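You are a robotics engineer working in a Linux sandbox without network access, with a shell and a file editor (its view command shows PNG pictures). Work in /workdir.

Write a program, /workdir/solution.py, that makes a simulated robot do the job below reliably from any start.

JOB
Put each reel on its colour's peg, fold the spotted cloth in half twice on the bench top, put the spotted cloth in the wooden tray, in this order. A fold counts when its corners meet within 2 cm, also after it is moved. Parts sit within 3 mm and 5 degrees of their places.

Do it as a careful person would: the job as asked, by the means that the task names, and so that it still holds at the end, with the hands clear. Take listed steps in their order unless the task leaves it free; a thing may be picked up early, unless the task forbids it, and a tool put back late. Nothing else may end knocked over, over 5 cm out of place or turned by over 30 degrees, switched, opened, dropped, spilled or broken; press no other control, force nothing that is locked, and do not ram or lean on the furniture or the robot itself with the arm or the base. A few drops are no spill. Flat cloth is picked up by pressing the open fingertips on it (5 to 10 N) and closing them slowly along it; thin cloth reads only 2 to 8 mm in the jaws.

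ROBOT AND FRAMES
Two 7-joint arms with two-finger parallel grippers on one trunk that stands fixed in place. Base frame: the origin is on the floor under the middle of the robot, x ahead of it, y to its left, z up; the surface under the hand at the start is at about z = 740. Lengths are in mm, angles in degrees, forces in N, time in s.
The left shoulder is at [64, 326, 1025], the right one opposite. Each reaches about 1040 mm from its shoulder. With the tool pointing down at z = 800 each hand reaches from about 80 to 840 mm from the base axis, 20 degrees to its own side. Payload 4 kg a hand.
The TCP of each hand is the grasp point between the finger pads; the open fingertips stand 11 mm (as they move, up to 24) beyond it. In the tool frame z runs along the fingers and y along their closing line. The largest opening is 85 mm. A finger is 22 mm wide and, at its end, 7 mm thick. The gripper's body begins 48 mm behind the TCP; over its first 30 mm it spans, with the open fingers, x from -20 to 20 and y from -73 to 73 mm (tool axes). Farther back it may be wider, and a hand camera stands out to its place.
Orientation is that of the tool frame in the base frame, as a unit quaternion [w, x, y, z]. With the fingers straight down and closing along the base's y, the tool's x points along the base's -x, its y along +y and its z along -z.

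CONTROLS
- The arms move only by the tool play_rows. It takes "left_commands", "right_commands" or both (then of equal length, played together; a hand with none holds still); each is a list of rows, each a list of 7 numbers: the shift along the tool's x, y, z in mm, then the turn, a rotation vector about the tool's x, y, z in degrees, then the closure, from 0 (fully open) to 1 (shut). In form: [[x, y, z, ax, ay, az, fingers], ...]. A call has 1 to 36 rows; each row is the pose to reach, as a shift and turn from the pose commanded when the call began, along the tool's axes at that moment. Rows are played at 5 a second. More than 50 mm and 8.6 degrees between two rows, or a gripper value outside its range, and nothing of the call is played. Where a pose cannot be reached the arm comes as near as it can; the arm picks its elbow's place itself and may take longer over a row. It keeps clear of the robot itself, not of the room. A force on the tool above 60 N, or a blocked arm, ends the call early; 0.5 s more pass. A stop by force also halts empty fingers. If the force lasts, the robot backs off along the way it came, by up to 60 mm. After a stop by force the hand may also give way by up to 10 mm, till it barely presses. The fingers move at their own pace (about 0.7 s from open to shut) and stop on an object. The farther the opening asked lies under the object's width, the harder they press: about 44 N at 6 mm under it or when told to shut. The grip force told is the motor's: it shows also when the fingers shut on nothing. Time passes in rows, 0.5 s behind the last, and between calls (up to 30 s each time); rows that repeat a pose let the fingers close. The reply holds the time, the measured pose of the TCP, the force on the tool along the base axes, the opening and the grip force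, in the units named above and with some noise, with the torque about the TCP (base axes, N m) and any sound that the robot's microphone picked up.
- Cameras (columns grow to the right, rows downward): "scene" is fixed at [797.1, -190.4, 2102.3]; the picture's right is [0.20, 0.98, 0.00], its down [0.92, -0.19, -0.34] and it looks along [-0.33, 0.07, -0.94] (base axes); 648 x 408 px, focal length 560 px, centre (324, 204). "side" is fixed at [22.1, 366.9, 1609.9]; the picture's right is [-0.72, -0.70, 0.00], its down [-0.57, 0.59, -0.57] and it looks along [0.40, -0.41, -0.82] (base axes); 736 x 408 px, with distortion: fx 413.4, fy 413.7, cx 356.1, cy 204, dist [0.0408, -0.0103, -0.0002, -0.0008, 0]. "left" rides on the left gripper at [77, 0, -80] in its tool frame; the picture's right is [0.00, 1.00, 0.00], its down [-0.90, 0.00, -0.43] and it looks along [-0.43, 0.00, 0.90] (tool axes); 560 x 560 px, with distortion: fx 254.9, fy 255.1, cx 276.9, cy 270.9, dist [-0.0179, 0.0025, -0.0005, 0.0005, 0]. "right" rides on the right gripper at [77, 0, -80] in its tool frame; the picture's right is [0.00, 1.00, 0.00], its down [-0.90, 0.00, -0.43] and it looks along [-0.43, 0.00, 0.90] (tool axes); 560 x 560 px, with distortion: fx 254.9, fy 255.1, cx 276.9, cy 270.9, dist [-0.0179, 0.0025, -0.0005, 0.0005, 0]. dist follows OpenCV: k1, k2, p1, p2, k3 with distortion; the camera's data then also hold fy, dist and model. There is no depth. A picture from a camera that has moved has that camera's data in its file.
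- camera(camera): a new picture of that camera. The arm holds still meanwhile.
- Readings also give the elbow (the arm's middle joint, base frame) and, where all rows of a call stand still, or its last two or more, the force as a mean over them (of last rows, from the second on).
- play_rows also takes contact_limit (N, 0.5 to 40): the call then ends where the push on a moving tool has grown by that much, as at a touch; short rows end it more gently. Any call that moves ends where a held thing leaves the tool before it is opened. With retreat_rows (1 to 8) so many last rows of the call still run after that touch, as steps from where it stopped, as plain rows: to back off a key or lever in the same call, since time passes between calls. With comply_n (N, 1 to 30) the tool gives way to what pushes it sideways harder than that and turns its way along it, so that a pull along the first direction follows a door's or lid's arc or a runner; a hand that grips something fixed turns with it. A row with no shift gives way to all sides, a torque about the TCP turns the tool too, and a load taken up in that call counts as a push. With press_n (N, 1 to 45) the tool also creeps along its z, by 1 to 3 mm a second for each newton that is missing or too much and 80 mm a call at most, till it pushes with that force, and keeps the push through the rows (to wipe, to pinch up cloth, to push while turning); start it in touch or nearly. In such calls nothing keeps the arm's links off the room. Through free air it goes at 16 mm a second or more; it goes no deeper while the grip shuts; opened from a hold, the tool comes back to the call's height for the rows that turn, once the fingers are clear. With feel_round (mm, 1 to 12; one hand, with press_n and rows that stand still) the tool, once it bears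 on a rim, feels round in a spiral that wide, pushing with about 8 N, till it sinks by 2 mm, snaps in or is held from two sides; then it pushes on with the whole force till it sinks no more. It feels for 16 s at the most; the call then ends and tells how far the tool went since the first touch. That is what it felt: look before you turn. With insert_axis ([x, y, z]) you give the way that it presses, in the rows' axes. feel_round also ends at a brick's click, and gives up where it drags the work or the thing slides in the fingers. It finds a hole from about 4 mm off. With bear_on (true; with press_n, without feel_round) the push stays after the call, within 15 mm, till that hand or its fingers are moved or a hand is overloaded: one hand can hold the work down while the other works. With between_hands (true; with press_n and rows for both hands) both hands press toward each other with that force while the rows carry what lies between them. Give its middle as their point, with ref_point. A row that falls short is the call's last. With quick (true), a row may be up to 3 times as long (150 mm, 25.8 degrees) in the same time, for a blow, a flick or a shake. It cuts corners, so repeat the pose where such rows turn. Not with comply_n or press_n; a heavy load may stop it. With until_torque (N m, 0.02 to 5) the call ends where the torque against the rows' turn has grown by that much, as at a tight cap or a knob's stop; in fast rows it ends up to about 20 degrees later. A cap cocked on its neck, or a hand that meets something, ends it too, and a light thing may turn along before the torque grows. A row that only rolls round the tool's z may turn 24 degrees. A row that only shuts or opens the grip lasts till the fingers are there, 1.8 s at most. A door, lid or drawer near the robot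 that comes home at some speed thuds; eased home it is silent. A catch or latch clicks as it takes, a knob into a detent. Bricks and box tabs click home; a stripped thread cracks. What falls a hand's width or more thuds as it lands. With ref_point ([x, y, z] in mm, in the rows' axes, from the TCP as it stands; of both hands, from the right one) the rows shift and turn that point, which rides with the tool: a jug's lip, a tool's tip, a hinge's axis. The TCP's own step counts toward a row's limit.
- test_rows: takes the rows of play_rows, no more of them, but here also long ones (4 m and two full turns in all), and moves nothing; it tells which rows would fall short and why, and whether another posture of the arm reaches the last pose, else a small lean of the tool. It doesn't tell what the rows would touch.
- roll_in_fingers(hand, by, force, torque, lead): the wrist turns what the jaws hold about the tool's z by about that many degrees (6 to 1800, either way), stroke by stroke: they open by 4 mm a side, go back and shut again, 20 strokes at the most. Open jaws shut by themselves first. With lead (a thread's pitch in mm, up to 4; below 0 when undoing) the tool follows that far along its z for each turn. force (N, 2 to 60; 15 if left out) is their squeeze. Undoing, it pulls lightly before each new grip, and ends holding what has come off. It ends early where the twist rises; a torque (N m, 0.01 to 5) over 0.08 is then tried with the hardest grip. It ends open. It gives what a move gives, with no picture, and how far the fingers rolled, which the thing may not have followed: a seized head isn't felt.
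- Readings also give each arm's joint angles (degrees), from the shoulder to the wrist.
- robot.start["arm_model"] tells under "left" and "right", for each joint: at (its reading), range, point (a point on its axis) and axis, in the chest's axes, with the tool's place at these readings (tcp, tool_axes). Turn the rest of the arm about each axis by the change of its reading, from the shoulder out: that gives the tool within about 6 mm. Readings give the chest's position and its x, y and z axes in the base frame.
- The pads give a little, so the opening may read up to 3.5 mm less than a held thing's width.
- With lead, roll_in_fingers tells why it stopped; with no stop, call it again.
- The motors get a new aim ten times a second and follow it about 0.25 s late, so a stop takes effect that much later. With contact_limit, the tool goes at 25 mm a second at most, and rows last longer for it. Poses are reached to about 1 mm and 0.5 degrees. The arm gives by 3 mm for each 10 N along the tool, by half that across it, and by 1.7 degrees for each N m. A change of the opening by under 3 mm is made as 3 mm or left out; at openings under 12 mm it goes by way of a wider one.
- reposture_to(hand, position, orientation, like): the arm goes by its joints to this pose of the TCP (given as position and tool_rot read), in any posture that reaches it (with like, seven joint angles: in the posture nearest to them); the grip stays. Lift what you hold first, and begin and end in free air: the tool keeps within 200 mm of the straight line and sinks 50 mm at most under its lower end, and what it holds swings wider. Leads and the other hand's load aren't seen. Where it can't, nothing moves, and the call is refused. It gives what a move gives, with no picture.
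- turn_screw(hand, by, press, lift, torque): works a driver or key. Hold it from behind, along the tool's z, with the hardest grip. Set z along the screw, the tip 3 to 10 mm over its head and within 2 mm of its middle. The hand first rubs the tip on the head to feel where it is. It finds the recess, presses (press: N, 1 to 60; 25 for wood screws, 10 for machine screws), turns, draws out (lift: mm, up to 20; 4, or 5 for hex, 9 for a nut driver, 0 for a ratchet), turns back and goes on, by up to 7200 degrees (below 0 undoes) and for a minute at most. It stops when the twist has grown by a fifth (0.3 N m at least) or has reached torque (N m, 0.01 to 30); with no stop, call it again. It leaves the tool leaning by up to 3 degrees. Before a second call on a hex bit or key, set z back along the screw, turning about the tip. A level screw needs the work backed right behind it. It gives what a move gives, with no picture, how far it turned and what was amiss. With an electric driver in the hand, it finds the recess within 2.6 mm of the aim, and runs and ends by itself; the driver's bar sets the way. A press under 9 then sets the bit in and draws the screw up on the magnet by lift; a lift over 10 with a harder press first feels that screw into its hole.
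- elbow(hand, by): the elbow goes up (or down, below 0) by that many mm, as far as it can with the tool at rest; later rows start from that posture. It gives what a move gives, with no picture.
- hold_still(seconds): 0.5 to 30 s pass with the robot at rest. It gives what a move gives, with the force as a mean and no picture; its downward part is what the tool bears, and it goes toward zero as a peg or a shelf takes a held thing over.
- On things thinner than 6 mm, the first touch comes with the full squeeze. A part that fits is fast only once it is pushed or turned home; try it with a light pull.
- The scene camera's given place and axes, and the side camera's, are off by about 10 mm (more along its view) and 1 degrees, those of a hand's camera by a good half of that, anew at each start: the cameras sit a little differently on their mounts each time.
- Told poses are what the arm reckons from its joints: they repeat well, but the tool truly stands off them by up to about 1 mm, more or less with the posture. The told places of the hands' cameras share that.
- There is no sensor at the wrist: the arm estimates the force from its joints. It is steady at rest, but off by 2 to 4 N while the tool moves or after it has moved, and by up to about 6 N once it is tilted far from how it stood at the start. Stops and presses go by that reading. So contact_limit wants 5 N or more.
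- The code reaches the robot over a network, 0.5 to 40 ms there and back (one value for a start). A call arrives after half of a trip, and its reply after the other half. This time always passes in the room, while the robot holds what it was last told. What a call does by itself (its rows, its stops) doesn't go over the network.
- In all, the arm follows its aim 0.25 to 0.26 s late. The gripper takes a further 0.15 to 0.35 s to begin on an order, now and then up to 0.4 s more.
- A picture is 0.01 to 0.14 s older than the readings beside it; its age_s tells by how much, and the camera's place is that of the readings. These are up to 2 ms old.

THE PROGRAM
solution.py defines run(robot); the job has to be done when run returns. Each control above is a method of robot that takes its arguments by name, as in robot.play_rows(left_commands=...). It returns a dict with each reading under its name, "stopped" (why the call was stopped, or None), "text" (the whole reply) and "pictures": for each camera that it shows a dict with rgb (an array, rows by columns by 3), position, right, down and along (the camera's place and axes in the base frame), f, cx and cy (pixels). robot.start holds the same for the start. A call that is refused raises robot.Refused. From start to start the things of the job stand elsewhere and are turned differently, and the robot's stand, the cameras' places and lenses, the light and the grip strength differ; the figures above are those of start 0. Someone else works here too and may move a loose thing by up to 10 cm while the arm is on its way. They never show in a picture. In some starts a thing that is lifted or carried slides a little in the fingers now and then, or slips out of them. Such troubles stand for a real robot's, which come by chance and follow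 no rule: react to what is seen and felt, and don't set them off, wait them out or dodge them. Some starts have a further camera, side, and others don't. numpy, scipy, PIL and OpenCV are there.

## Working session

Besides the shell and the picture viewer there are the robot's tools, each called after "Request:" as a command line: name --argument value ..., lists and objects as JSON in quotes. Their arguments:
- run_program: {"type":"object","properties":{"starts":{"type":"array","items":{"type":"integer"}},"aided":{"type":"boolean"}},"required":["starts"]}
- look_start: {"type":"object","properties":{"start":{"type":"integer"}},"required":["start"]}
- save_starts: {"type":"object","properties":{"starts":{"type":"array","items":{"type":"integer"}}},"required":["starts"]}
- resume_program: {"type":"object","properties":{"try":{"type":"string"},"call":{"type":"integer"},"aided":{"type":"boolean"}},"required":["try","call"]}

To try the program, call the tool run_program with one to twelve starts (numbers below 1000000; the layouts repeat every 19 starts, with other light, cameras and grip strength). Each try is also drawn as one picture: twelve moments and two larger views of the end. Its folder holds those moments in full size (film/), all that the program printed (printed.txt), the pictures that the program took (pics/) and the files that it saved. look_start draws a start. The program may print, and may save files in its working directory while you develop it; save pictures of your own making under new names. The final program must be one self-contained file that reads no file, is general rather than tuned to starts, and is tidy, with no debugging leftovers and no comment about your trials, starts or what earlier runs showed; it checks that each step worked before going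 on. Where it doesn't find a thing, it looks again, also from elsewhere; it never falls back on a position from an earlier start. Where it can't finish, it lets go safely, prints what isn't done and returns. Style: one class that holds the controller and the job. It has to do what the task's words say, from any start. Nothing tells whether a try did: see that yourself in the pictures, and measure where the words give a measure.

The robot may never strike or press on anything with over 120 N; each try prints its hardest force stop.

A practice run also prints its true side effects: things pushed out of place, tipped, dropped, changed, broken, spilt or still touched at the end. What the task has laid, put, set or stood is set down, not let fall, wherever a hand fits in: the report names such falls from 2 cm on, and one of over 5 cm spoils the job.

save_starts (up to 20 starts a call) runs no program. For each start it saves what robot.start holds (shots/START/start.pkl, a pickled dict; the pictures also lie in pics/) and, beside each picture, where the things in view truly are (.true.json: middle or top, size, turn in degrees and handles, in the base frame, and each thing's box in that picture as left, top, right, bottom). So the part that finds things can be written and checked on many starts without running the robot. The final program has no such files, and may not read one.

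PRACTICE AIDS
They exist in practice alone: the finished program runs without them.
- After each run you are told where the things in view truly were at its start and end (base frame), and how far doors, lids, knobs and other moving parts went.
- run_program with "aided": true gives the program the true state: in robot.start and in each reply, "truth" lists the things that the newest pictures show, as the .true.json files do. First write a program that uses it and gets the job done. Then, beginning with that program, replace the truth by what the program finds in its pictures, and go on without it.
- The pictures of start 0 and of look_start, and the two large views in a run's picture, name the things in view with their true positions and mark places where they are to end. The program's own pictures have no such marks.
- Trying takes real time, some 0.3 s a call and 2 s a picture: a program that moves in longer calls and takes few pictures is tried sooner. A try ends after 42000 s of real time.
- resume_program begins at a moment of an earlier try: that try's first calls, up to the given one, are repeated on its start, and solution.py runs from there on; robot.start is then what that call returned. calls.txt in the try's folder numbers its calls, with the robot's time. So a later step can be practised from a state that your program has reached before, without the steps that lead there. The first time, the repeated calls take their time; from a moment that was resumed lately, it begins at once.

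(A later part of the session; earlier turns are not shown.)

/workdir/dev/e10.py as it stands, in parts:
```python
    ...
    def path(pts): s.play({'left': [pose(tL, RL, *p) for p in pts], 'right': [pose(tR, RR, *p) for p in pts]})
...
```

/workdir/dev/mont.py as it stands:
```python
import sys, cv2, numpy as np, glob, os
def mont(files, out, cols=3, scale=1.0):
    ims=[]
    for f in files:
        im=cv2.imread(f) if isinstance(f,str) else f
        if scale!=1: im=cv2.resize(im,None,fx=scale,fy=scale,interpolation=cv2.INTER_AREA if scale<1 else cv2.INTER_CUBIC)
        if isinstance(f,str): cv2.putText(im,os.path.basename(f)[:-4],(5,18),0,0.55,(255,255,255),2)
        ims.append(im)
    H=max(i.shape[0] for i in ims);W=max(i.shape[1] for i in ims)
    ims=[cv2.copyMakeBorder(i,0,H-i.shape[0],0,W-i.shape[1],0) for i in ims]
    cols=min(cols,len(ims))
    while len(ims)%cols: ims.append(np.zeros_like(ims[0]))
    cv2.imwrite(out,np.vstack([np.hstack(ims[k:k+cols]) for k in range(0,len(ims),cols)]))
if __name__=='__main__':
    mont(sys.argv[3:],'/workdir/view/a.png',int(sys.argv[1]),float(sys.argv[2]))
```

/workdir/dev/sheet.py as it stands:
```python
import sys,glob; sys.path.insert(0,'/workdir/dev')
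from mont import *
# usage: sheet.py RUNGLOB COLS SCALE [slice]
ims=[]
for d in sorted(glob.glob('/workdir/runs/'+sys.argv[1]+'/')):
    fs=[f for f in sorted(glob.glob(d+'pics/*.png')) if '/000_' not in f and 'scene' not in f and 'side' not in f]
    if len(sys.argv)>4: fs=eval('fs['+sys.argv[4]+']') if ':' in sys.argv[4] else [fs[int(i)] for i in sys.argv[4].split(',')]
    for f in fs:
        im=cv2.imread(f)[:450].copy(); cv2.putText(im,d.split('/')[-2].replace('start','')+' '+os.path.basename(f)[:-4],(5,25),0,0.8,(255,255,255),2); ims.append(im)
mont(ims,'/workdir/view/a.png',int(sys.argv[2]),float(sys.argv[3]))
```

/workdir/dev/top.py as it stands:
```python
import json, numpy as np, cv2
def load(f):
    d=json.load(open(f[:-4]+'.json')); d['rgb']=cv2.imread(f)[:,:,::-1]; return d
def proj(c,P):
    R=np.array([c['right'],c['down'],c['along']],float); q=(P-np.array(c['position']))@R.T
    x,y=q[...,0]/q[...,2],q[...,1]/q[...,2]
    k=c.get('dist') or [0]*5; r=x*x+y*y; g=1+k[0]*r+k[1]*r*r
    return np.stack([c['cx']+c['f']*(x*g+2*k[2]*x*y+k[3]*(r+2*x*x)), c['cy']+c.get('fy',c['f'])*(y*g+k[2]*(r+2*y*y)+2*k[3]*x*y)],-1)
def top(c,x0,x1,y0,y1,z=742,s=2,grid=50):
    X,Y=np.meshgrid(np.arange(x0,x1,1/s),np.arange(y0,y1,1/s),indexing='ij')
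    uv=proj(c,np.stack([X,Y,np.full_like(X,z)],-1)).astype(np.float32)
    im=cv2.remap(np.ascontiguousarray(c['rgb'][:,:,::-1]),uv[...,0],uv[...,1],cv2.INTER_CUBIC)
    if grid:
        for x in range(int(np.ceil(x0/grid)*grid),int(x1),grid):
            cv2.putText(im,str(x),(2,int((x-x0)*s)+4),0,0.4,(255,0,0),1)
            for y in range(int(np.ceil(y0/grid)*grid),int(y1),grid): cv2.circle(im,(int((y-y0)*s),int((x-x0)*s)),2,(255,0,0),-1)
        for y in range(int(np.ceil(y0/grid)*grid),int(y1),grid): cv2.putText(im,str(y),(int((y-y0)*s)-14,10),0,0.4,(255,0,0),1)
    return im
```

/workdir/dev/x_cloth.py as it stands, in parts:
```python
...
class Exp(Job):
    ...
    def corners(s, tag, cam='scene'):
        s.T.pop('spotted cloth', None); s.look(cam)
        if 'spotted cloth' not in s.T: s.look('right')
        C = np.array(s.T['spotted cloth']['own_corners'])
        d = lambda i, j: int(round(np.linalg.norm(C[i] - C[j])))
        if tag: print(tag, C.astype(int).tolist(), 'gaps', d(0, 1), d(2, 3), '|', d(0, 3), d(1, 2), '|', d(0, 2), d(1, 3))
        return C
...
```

Request:
run_program --starts '[0,1,11]' --aided true

```text
start 0: the program ran to its end; ended at 69 s after 39 calls; force stops 0; side effects: none; picture: runs/025_start0/film.png
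truly, at the start (base frame, mm): red waxed thread reel middle [431.0, 271.0, 769.0], turned -25.0 degrees; yellow waxed thread reel middle [553.0, 245.0, 769.0], turned -90.0 degrees; blue waxed thread reel middle [354.0, 322.0, 754.0], turned 174.0 degrees; green waxed thread reel middle [299.0, 238.0, 769.0], turned -101.0 degrees; black waxed thread reel middle [426.0, 216.0, 769.0], turned -104.0 degrees; spotted cloth middle [501.0, -94.0, 741.0], its own corners [[370.0, 112.0, 741.0], [327.0, -248.0, 741.0], [624.0, -292.0, 741.0], [667.0, 68.0, 742.0]], 100% lying open; bench top top [635.0, -155.0, 740.0], turned -90.0 degrees; sewing tray top [391.0, -423.0, 745.0], turned -95.0 degrees; reel board middle [435.0, 200.0, 747.0], turned -90.0 degrees; reel stand middle [435.0, 160.0, 771.0], turned -90.0 degrees; wooden tray middle [391.0, -423.0, 752.0], turned -95.0 degrees
truly, at the end (base frame, mm): red waxed thread reel middle [431.0, 271.0, 769.0], turned -25.0 degrees; yellow waxed thread reel middle [553.0, 245.0, 769.0], turned -90.0 degrees; blue waxed thread reel middle [354.0, 322.0, 754.0], turned 174.0 degrees; green waxed thread reel middle [299.0, 238.0, 769.0], turned -101.0 degrees; black waxed thread reel middle [426.0, 216.0, 769.0], turned -104.0 degrees; spotted cloth middle [390.0, 1.0, 744.0], its own corners [[455.0, 90.0, 741.0], [448.0, 83.0, 742.0], [463.0, 97.0, 741.0], [453.0, 93.0, 747.0]], 28% lying open; bench top top [635.0, -155.0, 740.0], turned -90.0 degrees; sewing tray top [391.0, -423.0, 745.0], turned -95.0 degrees; reel stand middle [435.0, 160.0, 771.0], turned -90.0 degrees; reel board middle [435.0, 200.0, 747.0], turned -90.0 degrees; wooden tray middle [391.0, -423.0, 752.0], turned -95.0 degrees
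VARIANT {'P': 8, 'skew': 0.5, 'tilt': 35, 'inside': 4, 'W': 40, 'F': 7}
flat [[370, 112, 741], [327, -248, 741], [624, -292, 741], [667, 68, 742]] gaps 363 363 | 300 300 | 477 464
pinch [(2.0, 765.3), (2.0, 766.0)]
fold1 [[265, -64, 743], [272, -71, 741], [573, -68, 741], [565, -66, 744]] gaps 10 9 | 300 301 | 308 293
protrusion -4.5 crease -245.25 -242.0 slope 0.0016666666666666668
pinch [(4.8, 767.3), (3.2, 767.8)]
hang [[412, -61, 764], [417, -68, 774], [422, -54, 761], [432, -52, 786]] gaps 13 27 | 31 20 | 13 25
fold2 [[455, 90, 741], [448, 83, 742], [463, 97, 741], [453, 93, 747]] gaps 10 12 | 7 21 | 11 12
delta [ 1.5 -1.5 -2.5]

start 1: the program ran to its end; ended at 62 s after 39 calls; force stops 0; side effects: none; picture: runs/025_start1/film.png
truly, at the start (base frame, mm): red waxed thread reel middle [313.0, 4.0, 754.0], turned -89.0 degrees; yellow waxed thread reel middle [478.0, 118.0, 769.0], turned -160.0 degrees; blue waxed thread reel middle [329.0, 127.0, 760.0], turned -171.0 degrees; green waxed thread reel middle [423.0, 154.0, 764.0], turned 129.0 degrees; black waxed thread reel middle [534.0, 74.0, 769.0], turned -113.0 degrees; spotted cloth middle [568.0, -244.0, 741.0], its own corners [[479.0, -20.0, 757.0], [368.0, -361.0, 741.0], [650.0, -462.0, 741.0], [761.0, -118.0, 742.0]], 100% lying open; bench top top [685.0, -305.0, 740.0], turned -90.0 degrees; sewing tray top [491.0, -572.0, 745.0], turned -90.0 degrees; reel stand middle [485.0, 10.0, 771.0], turned -90.0 degrees; reel board middle [485.0, 50.0, 747.0], turned -90.0 degrees; wooden tray middle [491.0, -572.0, 752.0], turned -90.0 degrees
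truly, at the end (base frame, mm): red waxed thread reel middle [313.0, 4.0, 754.0], turned -89.0 degrees; yellow waxed thread reel middle [478.0, 118.0, 769.0], turned -160.0 degrees; blue waxed thread reel middle [329.0, 127.0, 760.0], turned -171.0 degrees; green waxed thread reel middle [423.0, 154.0, 764.0], turned 129.0 degrees; black waxed thread reel middle [534.0, 74.0, 769.0], turned -113.0 degrees; spotted cloth middle [420.0, -191.0, 750.0], its own corners [[390.0, -11.0, 766.0], [498.0, -256.0, 750.0], [442.0, -172.0, 744.0], [467.0, -203.0, 747.0]], 33% lying open; bench top top [685.0, -305.0, 740.0], turned -90.0 degrees; sewing tray top [491.0, -572.0, 745.0], turned -90.0 degrees; reel stand middle [485.0, 10.0, 771.0], turned -90.0 degrees; reel board middle [485.0, 50.0, 747.0], turned -90.0 degrees; wooden tray middle [491.0, -572.0, 752.0], turned -90.0 degrees
VARIANT {'P': 8, 'skew': 0.5, 'tilt': 35, 'inside': 4, 'W': 40, 'F': 7}
flat [[479, -20, 757], [368, -361, 741], [650, -462, 741], [761, -118, 742]] gaps 359 361 | 299 300 | 474 462
pinch [(0.0, 765.7), (2.4, 766.1)]
fold1 [[589, -93, 741], [593, -280, 741], [606, -220, 768], [617, -218, 771]] gaps 187 12 | 132 67 | 131 73
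protrusion -94.5 crease -380.75 -392.0 slope -0.10833333333333334
pinch [(2.0, 767.9), (3.6, 768.3)]
hang [[614, -97, 890], [590, -318, 763], [618, -245, 849], [630, -275, 823]] gaps 256 41 | 191 116 | 154 84
fold2 [[390, -11, 766], [498, -256, 750], [442, -172, 744], [467, -203, 747]] gaps 268 40 | 208 101 | 171 61
delta [  41.5 -107.    -9.5]

start 11: the program ran to its end; ended at 60 s after 39 calls; force stops 0; side effects: none; picture: runs/025_start11/film.png
truly, at the start (base frame, mm): red waxed thread reel middle [594.0, 208.0, 760.0], turned -68.0 degrees; yellow waxed thread reel middle [595.0, 116.0, 760.0], turned -104.0 degrees; blue waxed thread reel middle [256.0, 176.0, 754.0], turned -81.0 degrees; green waxed thread reel middle [276.0, 131.0, 760.0], turned -98.0 degrees; black waxed thread reel middle [451.0, 188.0, 769.0], turned -44.0 degrees; spotted cloth middle [455.0, -145.0, 741.0], its own corners [[301.0, 44.0, 741.0], [300.0, -319.0, 741.0], [600.0, -327.0, 741.0], [601.0, 35.0, 742.0]], 100% lying open; bench top top [635.0, -205.0, 740.0], turned -90.0 degrees; sewing tray top [405.0, -511.0, 745.0], turned -89.0 degrees; reel board middle [435.0, 150.0, 747.0], turned -90.0 degrees; reel stand middle [435.0, 110.0, 771.0], turned -90.0 degrees; wooden tray middle [405.0, -511.0, 752.0], turned -89.0 degrees
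truly, at the end (base frame, mm): red waxed thread reel middle [594.0, 208.0, 760.0], turned -68.0 degrees; yellow waxed thread reel middle [595.0, 116.0, 760.0], turned -104.0 degrees; blue waxed thread reel middle [256.0, 176.0, 754.0], turned -81.0 degrees; green waxed thread reel middle [276.0, 131.0, 760.0], turned -98.0 degrees; black waxed thread reel middle [451.0, 188.0, 769.0], turned -44.0 degrees; spotted cloth middle [389.0, -58.0, 744.0], its own corners [[450.0, 30.0, 741.0], [444.0, 24.0, 742.0], [461.0, 39.0, 741.0], [458.0, 35.0, 746.0]], 29% lying open; bench top top [635.0, -205.0, 740.0], turned -90.0 degrees; sewing tray top [405.0, -511.0, 745.0], turned -89.0 degrees; reel stand middle [435.0, 110.0, 771.0], turned -90.0 degrees; reel board middle [435.0, 150.0, 747.0], turned -90.0 degrees; wooden tray middle [405.0, -511.0, 752.0], turned -89.0 degrees
VARIANT {'P': 8, 'skew': 0.5, 'tilt': 35, 'inside': 4, 'W': 40, 'F': 7}
flat [[301, 44, 741], [300, -319, 741], [600, -327, 741], [601, 35, 742]] gaps 363 362 | 300 300 | 476 465
pinch [(2.4, 765.9), (2.4, 765.5)]
fold1 [[263, -114, 743], [270, -121, 741], [571, -113, 741], [563, -114, 744]] gaps 10 9 | 300 301 | 308 293
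protrusion -3.0 crease -293.5 -292.0 slope 0.013333333333333334
pinch [(3.2, 767.6), (4.3, 767.5)]
hang [[401, -111, 768], [410, -116, 777], [415, -101, 763], [426, -115, 771]] gaps 14 20 | 25 21 | 18 17
fold2 [[450, 30, 741], [444, 24, 742], [461, 39, 741], [458, 35, 746]] gaps 9 7 | 11 23 | 14 18
delta [-1.5 -1.  -2. ]
```

View /workdir/runs/025_start1/film.png

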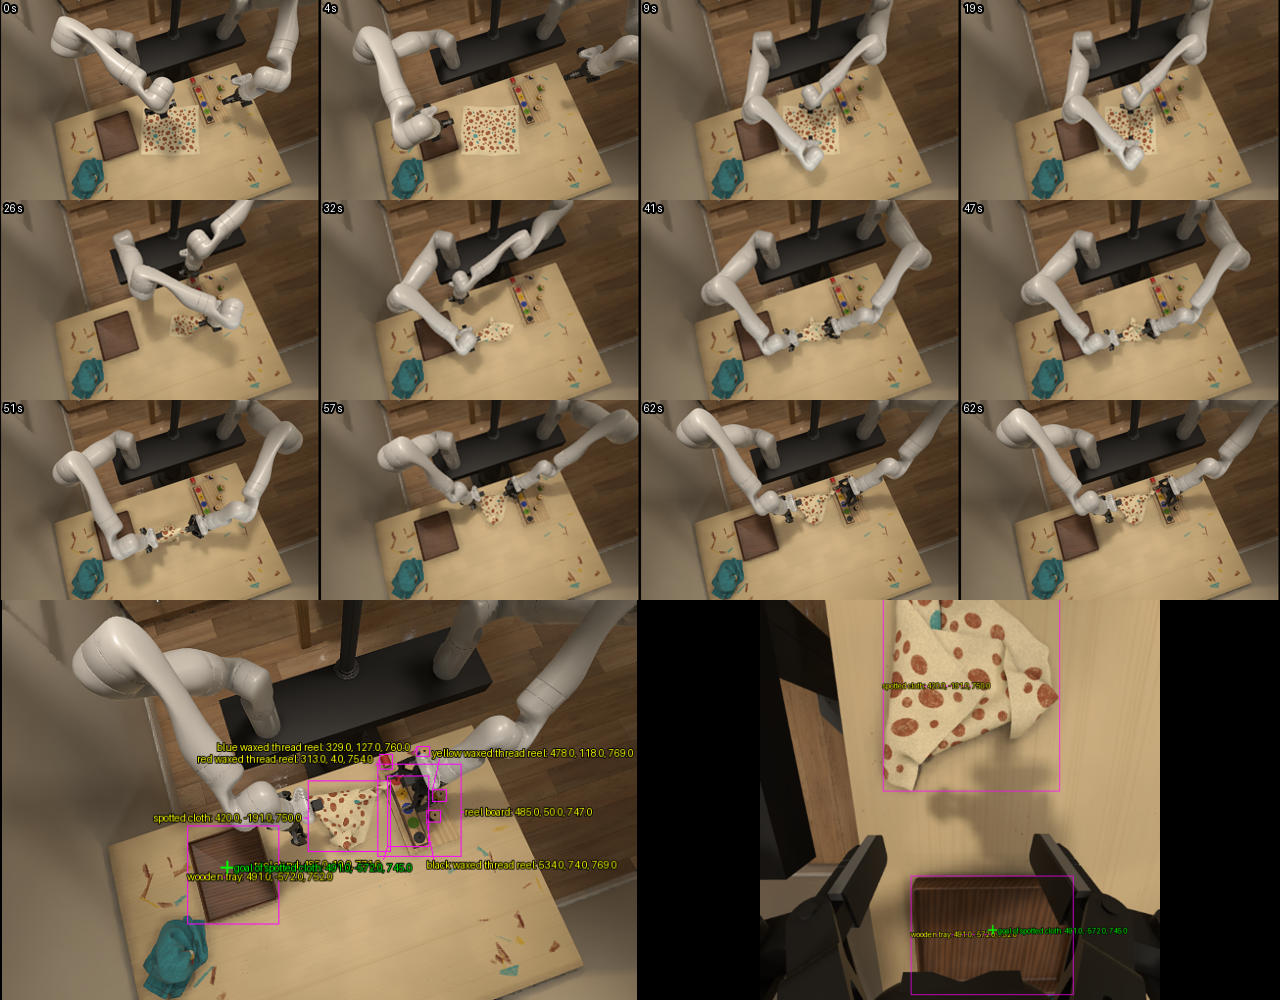

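```bash
cd /workdir && python3 dev/sheet.py '025_start0' 5 0.6 && cat runs/025_start1/calls.txt | cut -c1-260 | sed -n 1,20p
```

```text
1 1.8 s reposture_to
2 1.9 s camera
3 4.0 s reposture_to
4 4.0 s camera
5 4.0 s camera
6 7.0 s play_rows
7 8.1 s play_rows
8 9.5 s play_rows
9 11.2 s play_rows
10 18.9 s play_rows
11 19.6 s play_rows
12 22.3 s play_rows
13 25.8 s play_rows
14 30.8 s play_rows
15 32.2 s play_rows
16 33.5 s play_rows
17 34.8 s play_rows
18 34.8 s camera
19 38.1 s play_rows
20 38.1 s camera
```

View /workdir/view/a.png

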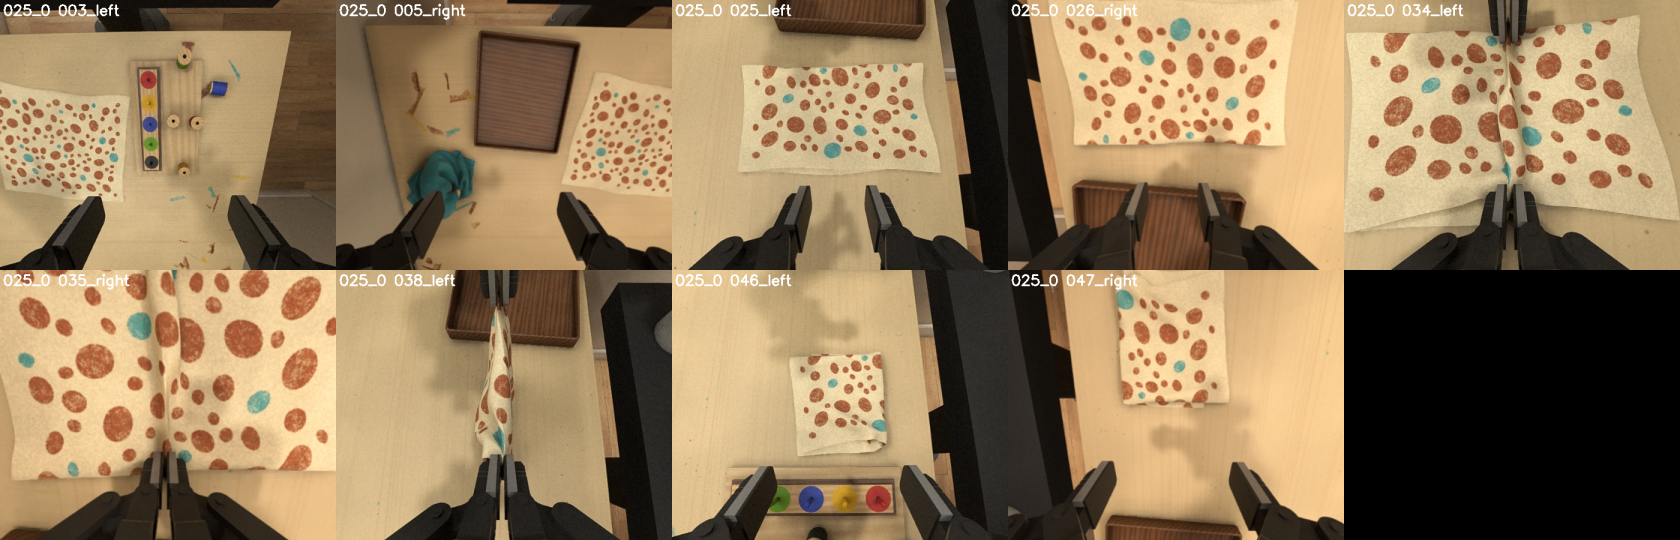

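```bash
cd /workdir && cat > dev/ds.py <<'E'
import pickle,glob,cv2,numpy as np,sys
sys.path.insert(0,'/workdir/dev')
from top import proj
from mont import mont
def dataset(pat='02[34]_start*'):
    for d in sorted(glob.glob('/workdir/runs/'+pat),key=lambda d:int(d.split('start')[1])):
        log,T=pickle.load(open(d+'/log.pkl','rb'))
        for r in log:
            for h,p in r['pictures'].items():
                if p['rgb'].ndim<3: p['rgb']=cv2.imdecode(p['rgb'],1)
                p['hand']=h; r['pic']=p
        yield int(d.split('start')[1]),log,T
E
python3 - <<'E'
import sys; sys.path.insert(0,'/workdir/dev')
from ds import *
ims=[]
for s,log,T in dataset():
    r=log[2]; C=np.array([t for t in r['truth'] if t['name']=='spotted cloth'][0]['own_corners'])
    c=C.mean(0); u=(C[2]+C[3]-C[0]-C[1]); u[2]=0; u/=np.linalg.norm(u); v=np.array([-u[1],u[0],0]); c[2]=741
    A,B=np.meshgrid(np.arange(-180,180),np.arange(-210,210),indexing='ij')
    uv=proj(r['pic'],c+A[...,None]*u+B[...,None]*v).astype(np.float32)
    im=cv2.remap(r['pic']['rgb'][:,:,::-1].copy(),uv[...,0],uv[...,1],cv2.INTER_CUBIC)
    q=np.array([[(p-c)@v+210,(p-c)@u+180] for p in C]); cv2.polylines(im,[q.round().astype(np.int32)],True,(255,0,0),1)
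    cv2.putText(im,str(s),(5,20),0,.7,(255,255,255),2); ims.append(im)
mont(ims[:12],'/workdir/view/a.png',4,1.0)
E
```

```text
Traceback (most recent call last):
  File "<stdin>", line 8, in <module>
  File "/workdir/dev/top.py", line 7, in proj
    k=c.get('dist') or [0]*5; r=x*x+y*y; g=1+k[0]*r+k[1]*r*r
      ^^^^^^^^^^^^^^^^^^^^^^
ValueError: The truth value of an array with more than one element is ambiguous. Use a.any() or a.all()
```

View /workdir/view/a.png

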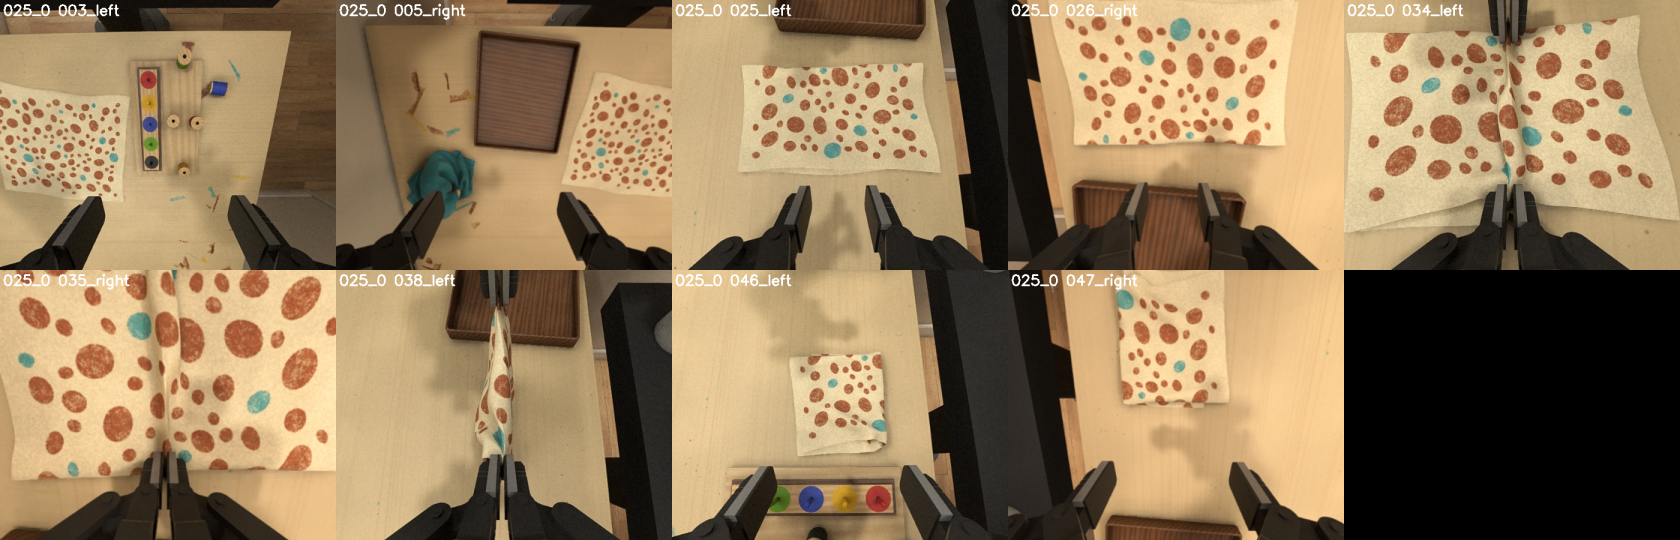

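```bash
cd /workdir && sed -i "s/k=c.get('dist') or \[0\]\*5/k=c.get('dist'); k=[0]*5 if k is None else k/" dev/top.py && cat > dev/own.py <<'E'
import sys; sys.path.insert(0,'/workdir/dev')
from ds import *
ims=[]
for s,log,T in dataset():
    r=log[2]; C=np.array([t for t in r['truth'] if t['name']=='spotted cloth'][0]['own_corners'])
    c=C.mean(0); u=(C[2]+C[3]-C[0]-C[1]); u[2]=0; u/=np.linalg.norm(u); v=np.array([-u[1],u[0],0]); c[2]=741
    A,B=np.meshgrid(np.arange(-180,180),np.arange(-210,210),indexing='ij')
    uv=proj(r['pic'],c+A[...,None]*u+B[...,None]*v).astype(np.float32)
    im=cv2.remap(r['pic']['rgb'][:,:,::-1].copy(),uv[...,0],uv[...,1],cv2.INTER_CUBIC)
    q=np.array([[(p-c)@v+210,(p-c)@u+180] for p in C]); cv2.polylines(im,[q.round().astype(np.int32)],True,(255,0,0),1)
    cv2.putText(im,str(s),(5,20),0,.7,(255,255,255),2); ims.append(im)
mont(ims[:12],'/workdir/view/a.png',4,1.0)
E
python3 dev/own.py
```

```text
(no output)
```

View /workdir/view/a.png

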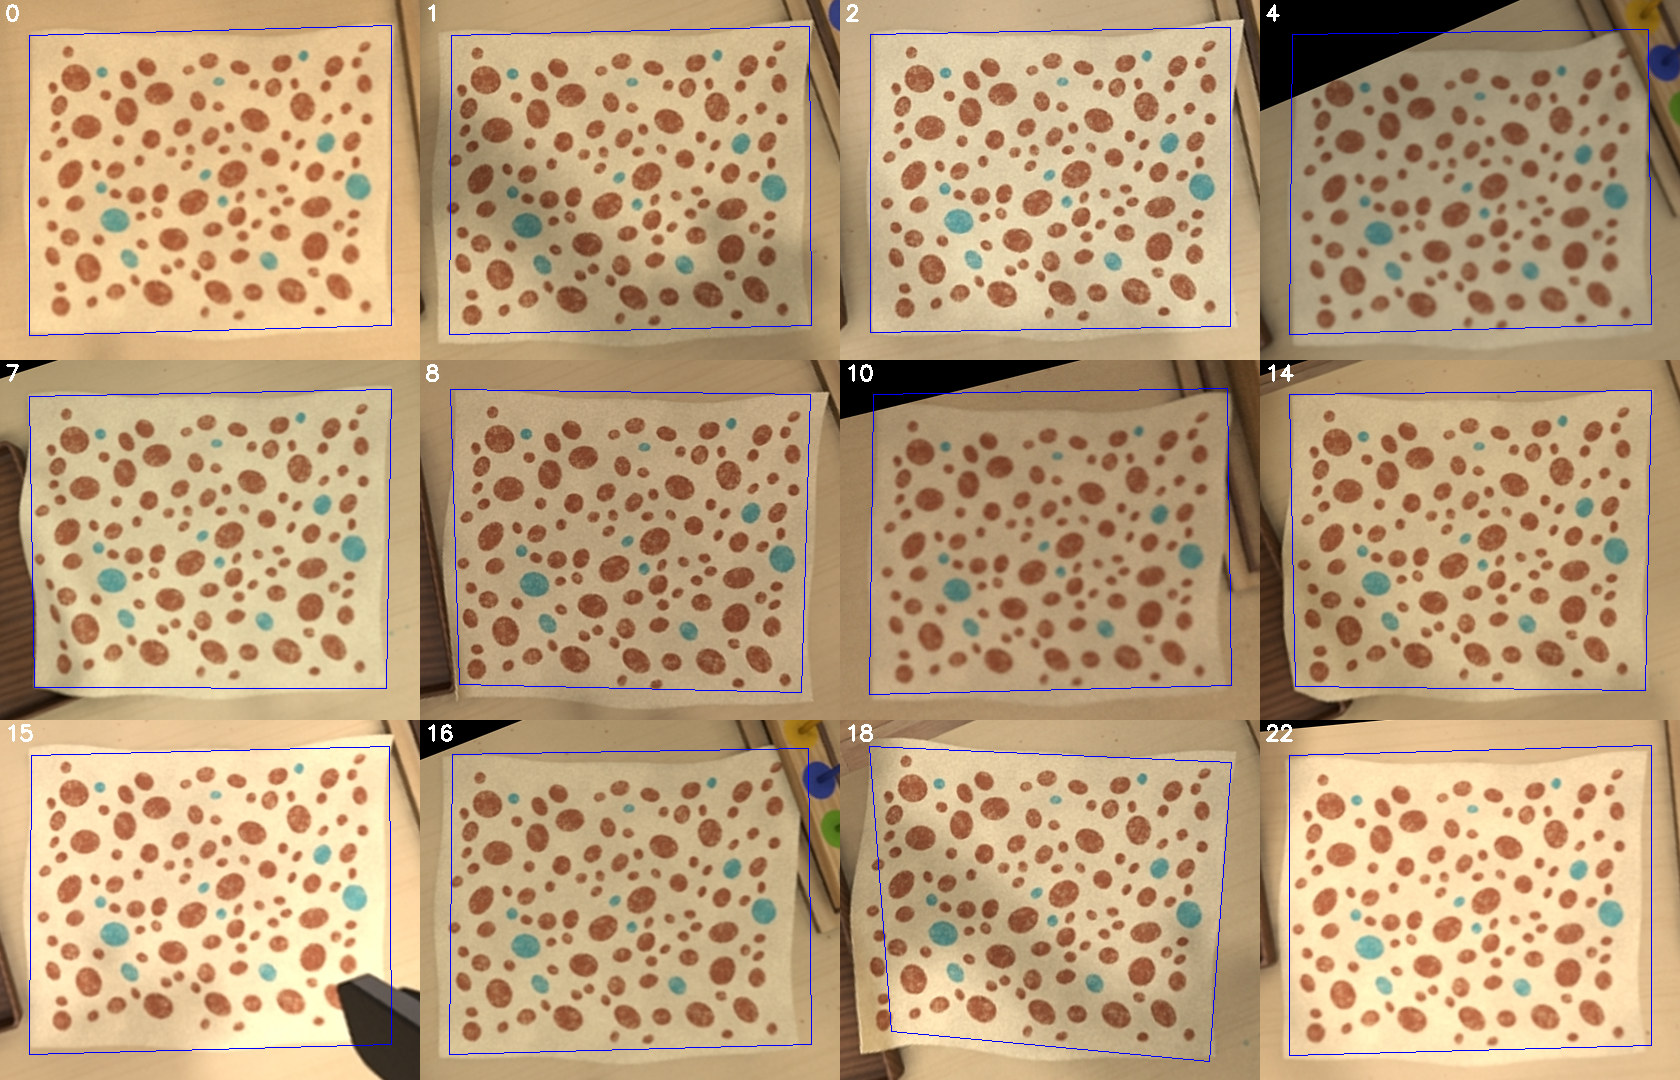

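```bash
cd /workdir && cat > dev/own2.py <<'E'
import sys; sys.path.insert(0,'/workdir/dev')
from ds import *
ims=[]
for s,log,T in dataset():
    if s not in (0,1,4,10,15,18): continue
  
    for k in (3,8):
        r=log[k]; C=np.array(T['spotted cloth']['own_corners'])
        c=C.mean(0); u=(C[2]+C[3]-C[0]-C[1]); u[2]=0; u/=np.linalg.norm(u); v=np.array([-u[1],u[0],0]); c[2]=741
        A,B=np.meshgrid(np.arange(-190,190),np.arange(-220,220),indexing='ij')
        uv=proj(r['pic'],c+A[...,None]*u+B[...,None]*v).astype(np.float32)
        im=cv2.remap(r['pic']['rgb'].astype(np.float32),uv[...,0],uv[...,1],cv2.INTER_CUBIC)
        L=np.log(cv2.GaussianBlur(im,(0,0),1.2).clip(0)+3); f=L[...,2]-L[...,0]
        m=np.median(f[60:-60,60:-60]); g=(128+(f-m)*450).clip(0,255).astype(np.uint8)
        g=cv2.cvtColor(g,cv2.COLOR_GRAY2BGR); cv2.putText(g,f'{s} {k}',(5,20),0,.7,(0,255,255),2); ims.append(g)
mont(ims[:12],'/workdir/view/a.png',4,.9)
E
python3 dev/own2.py
```

```text
(no output)
```

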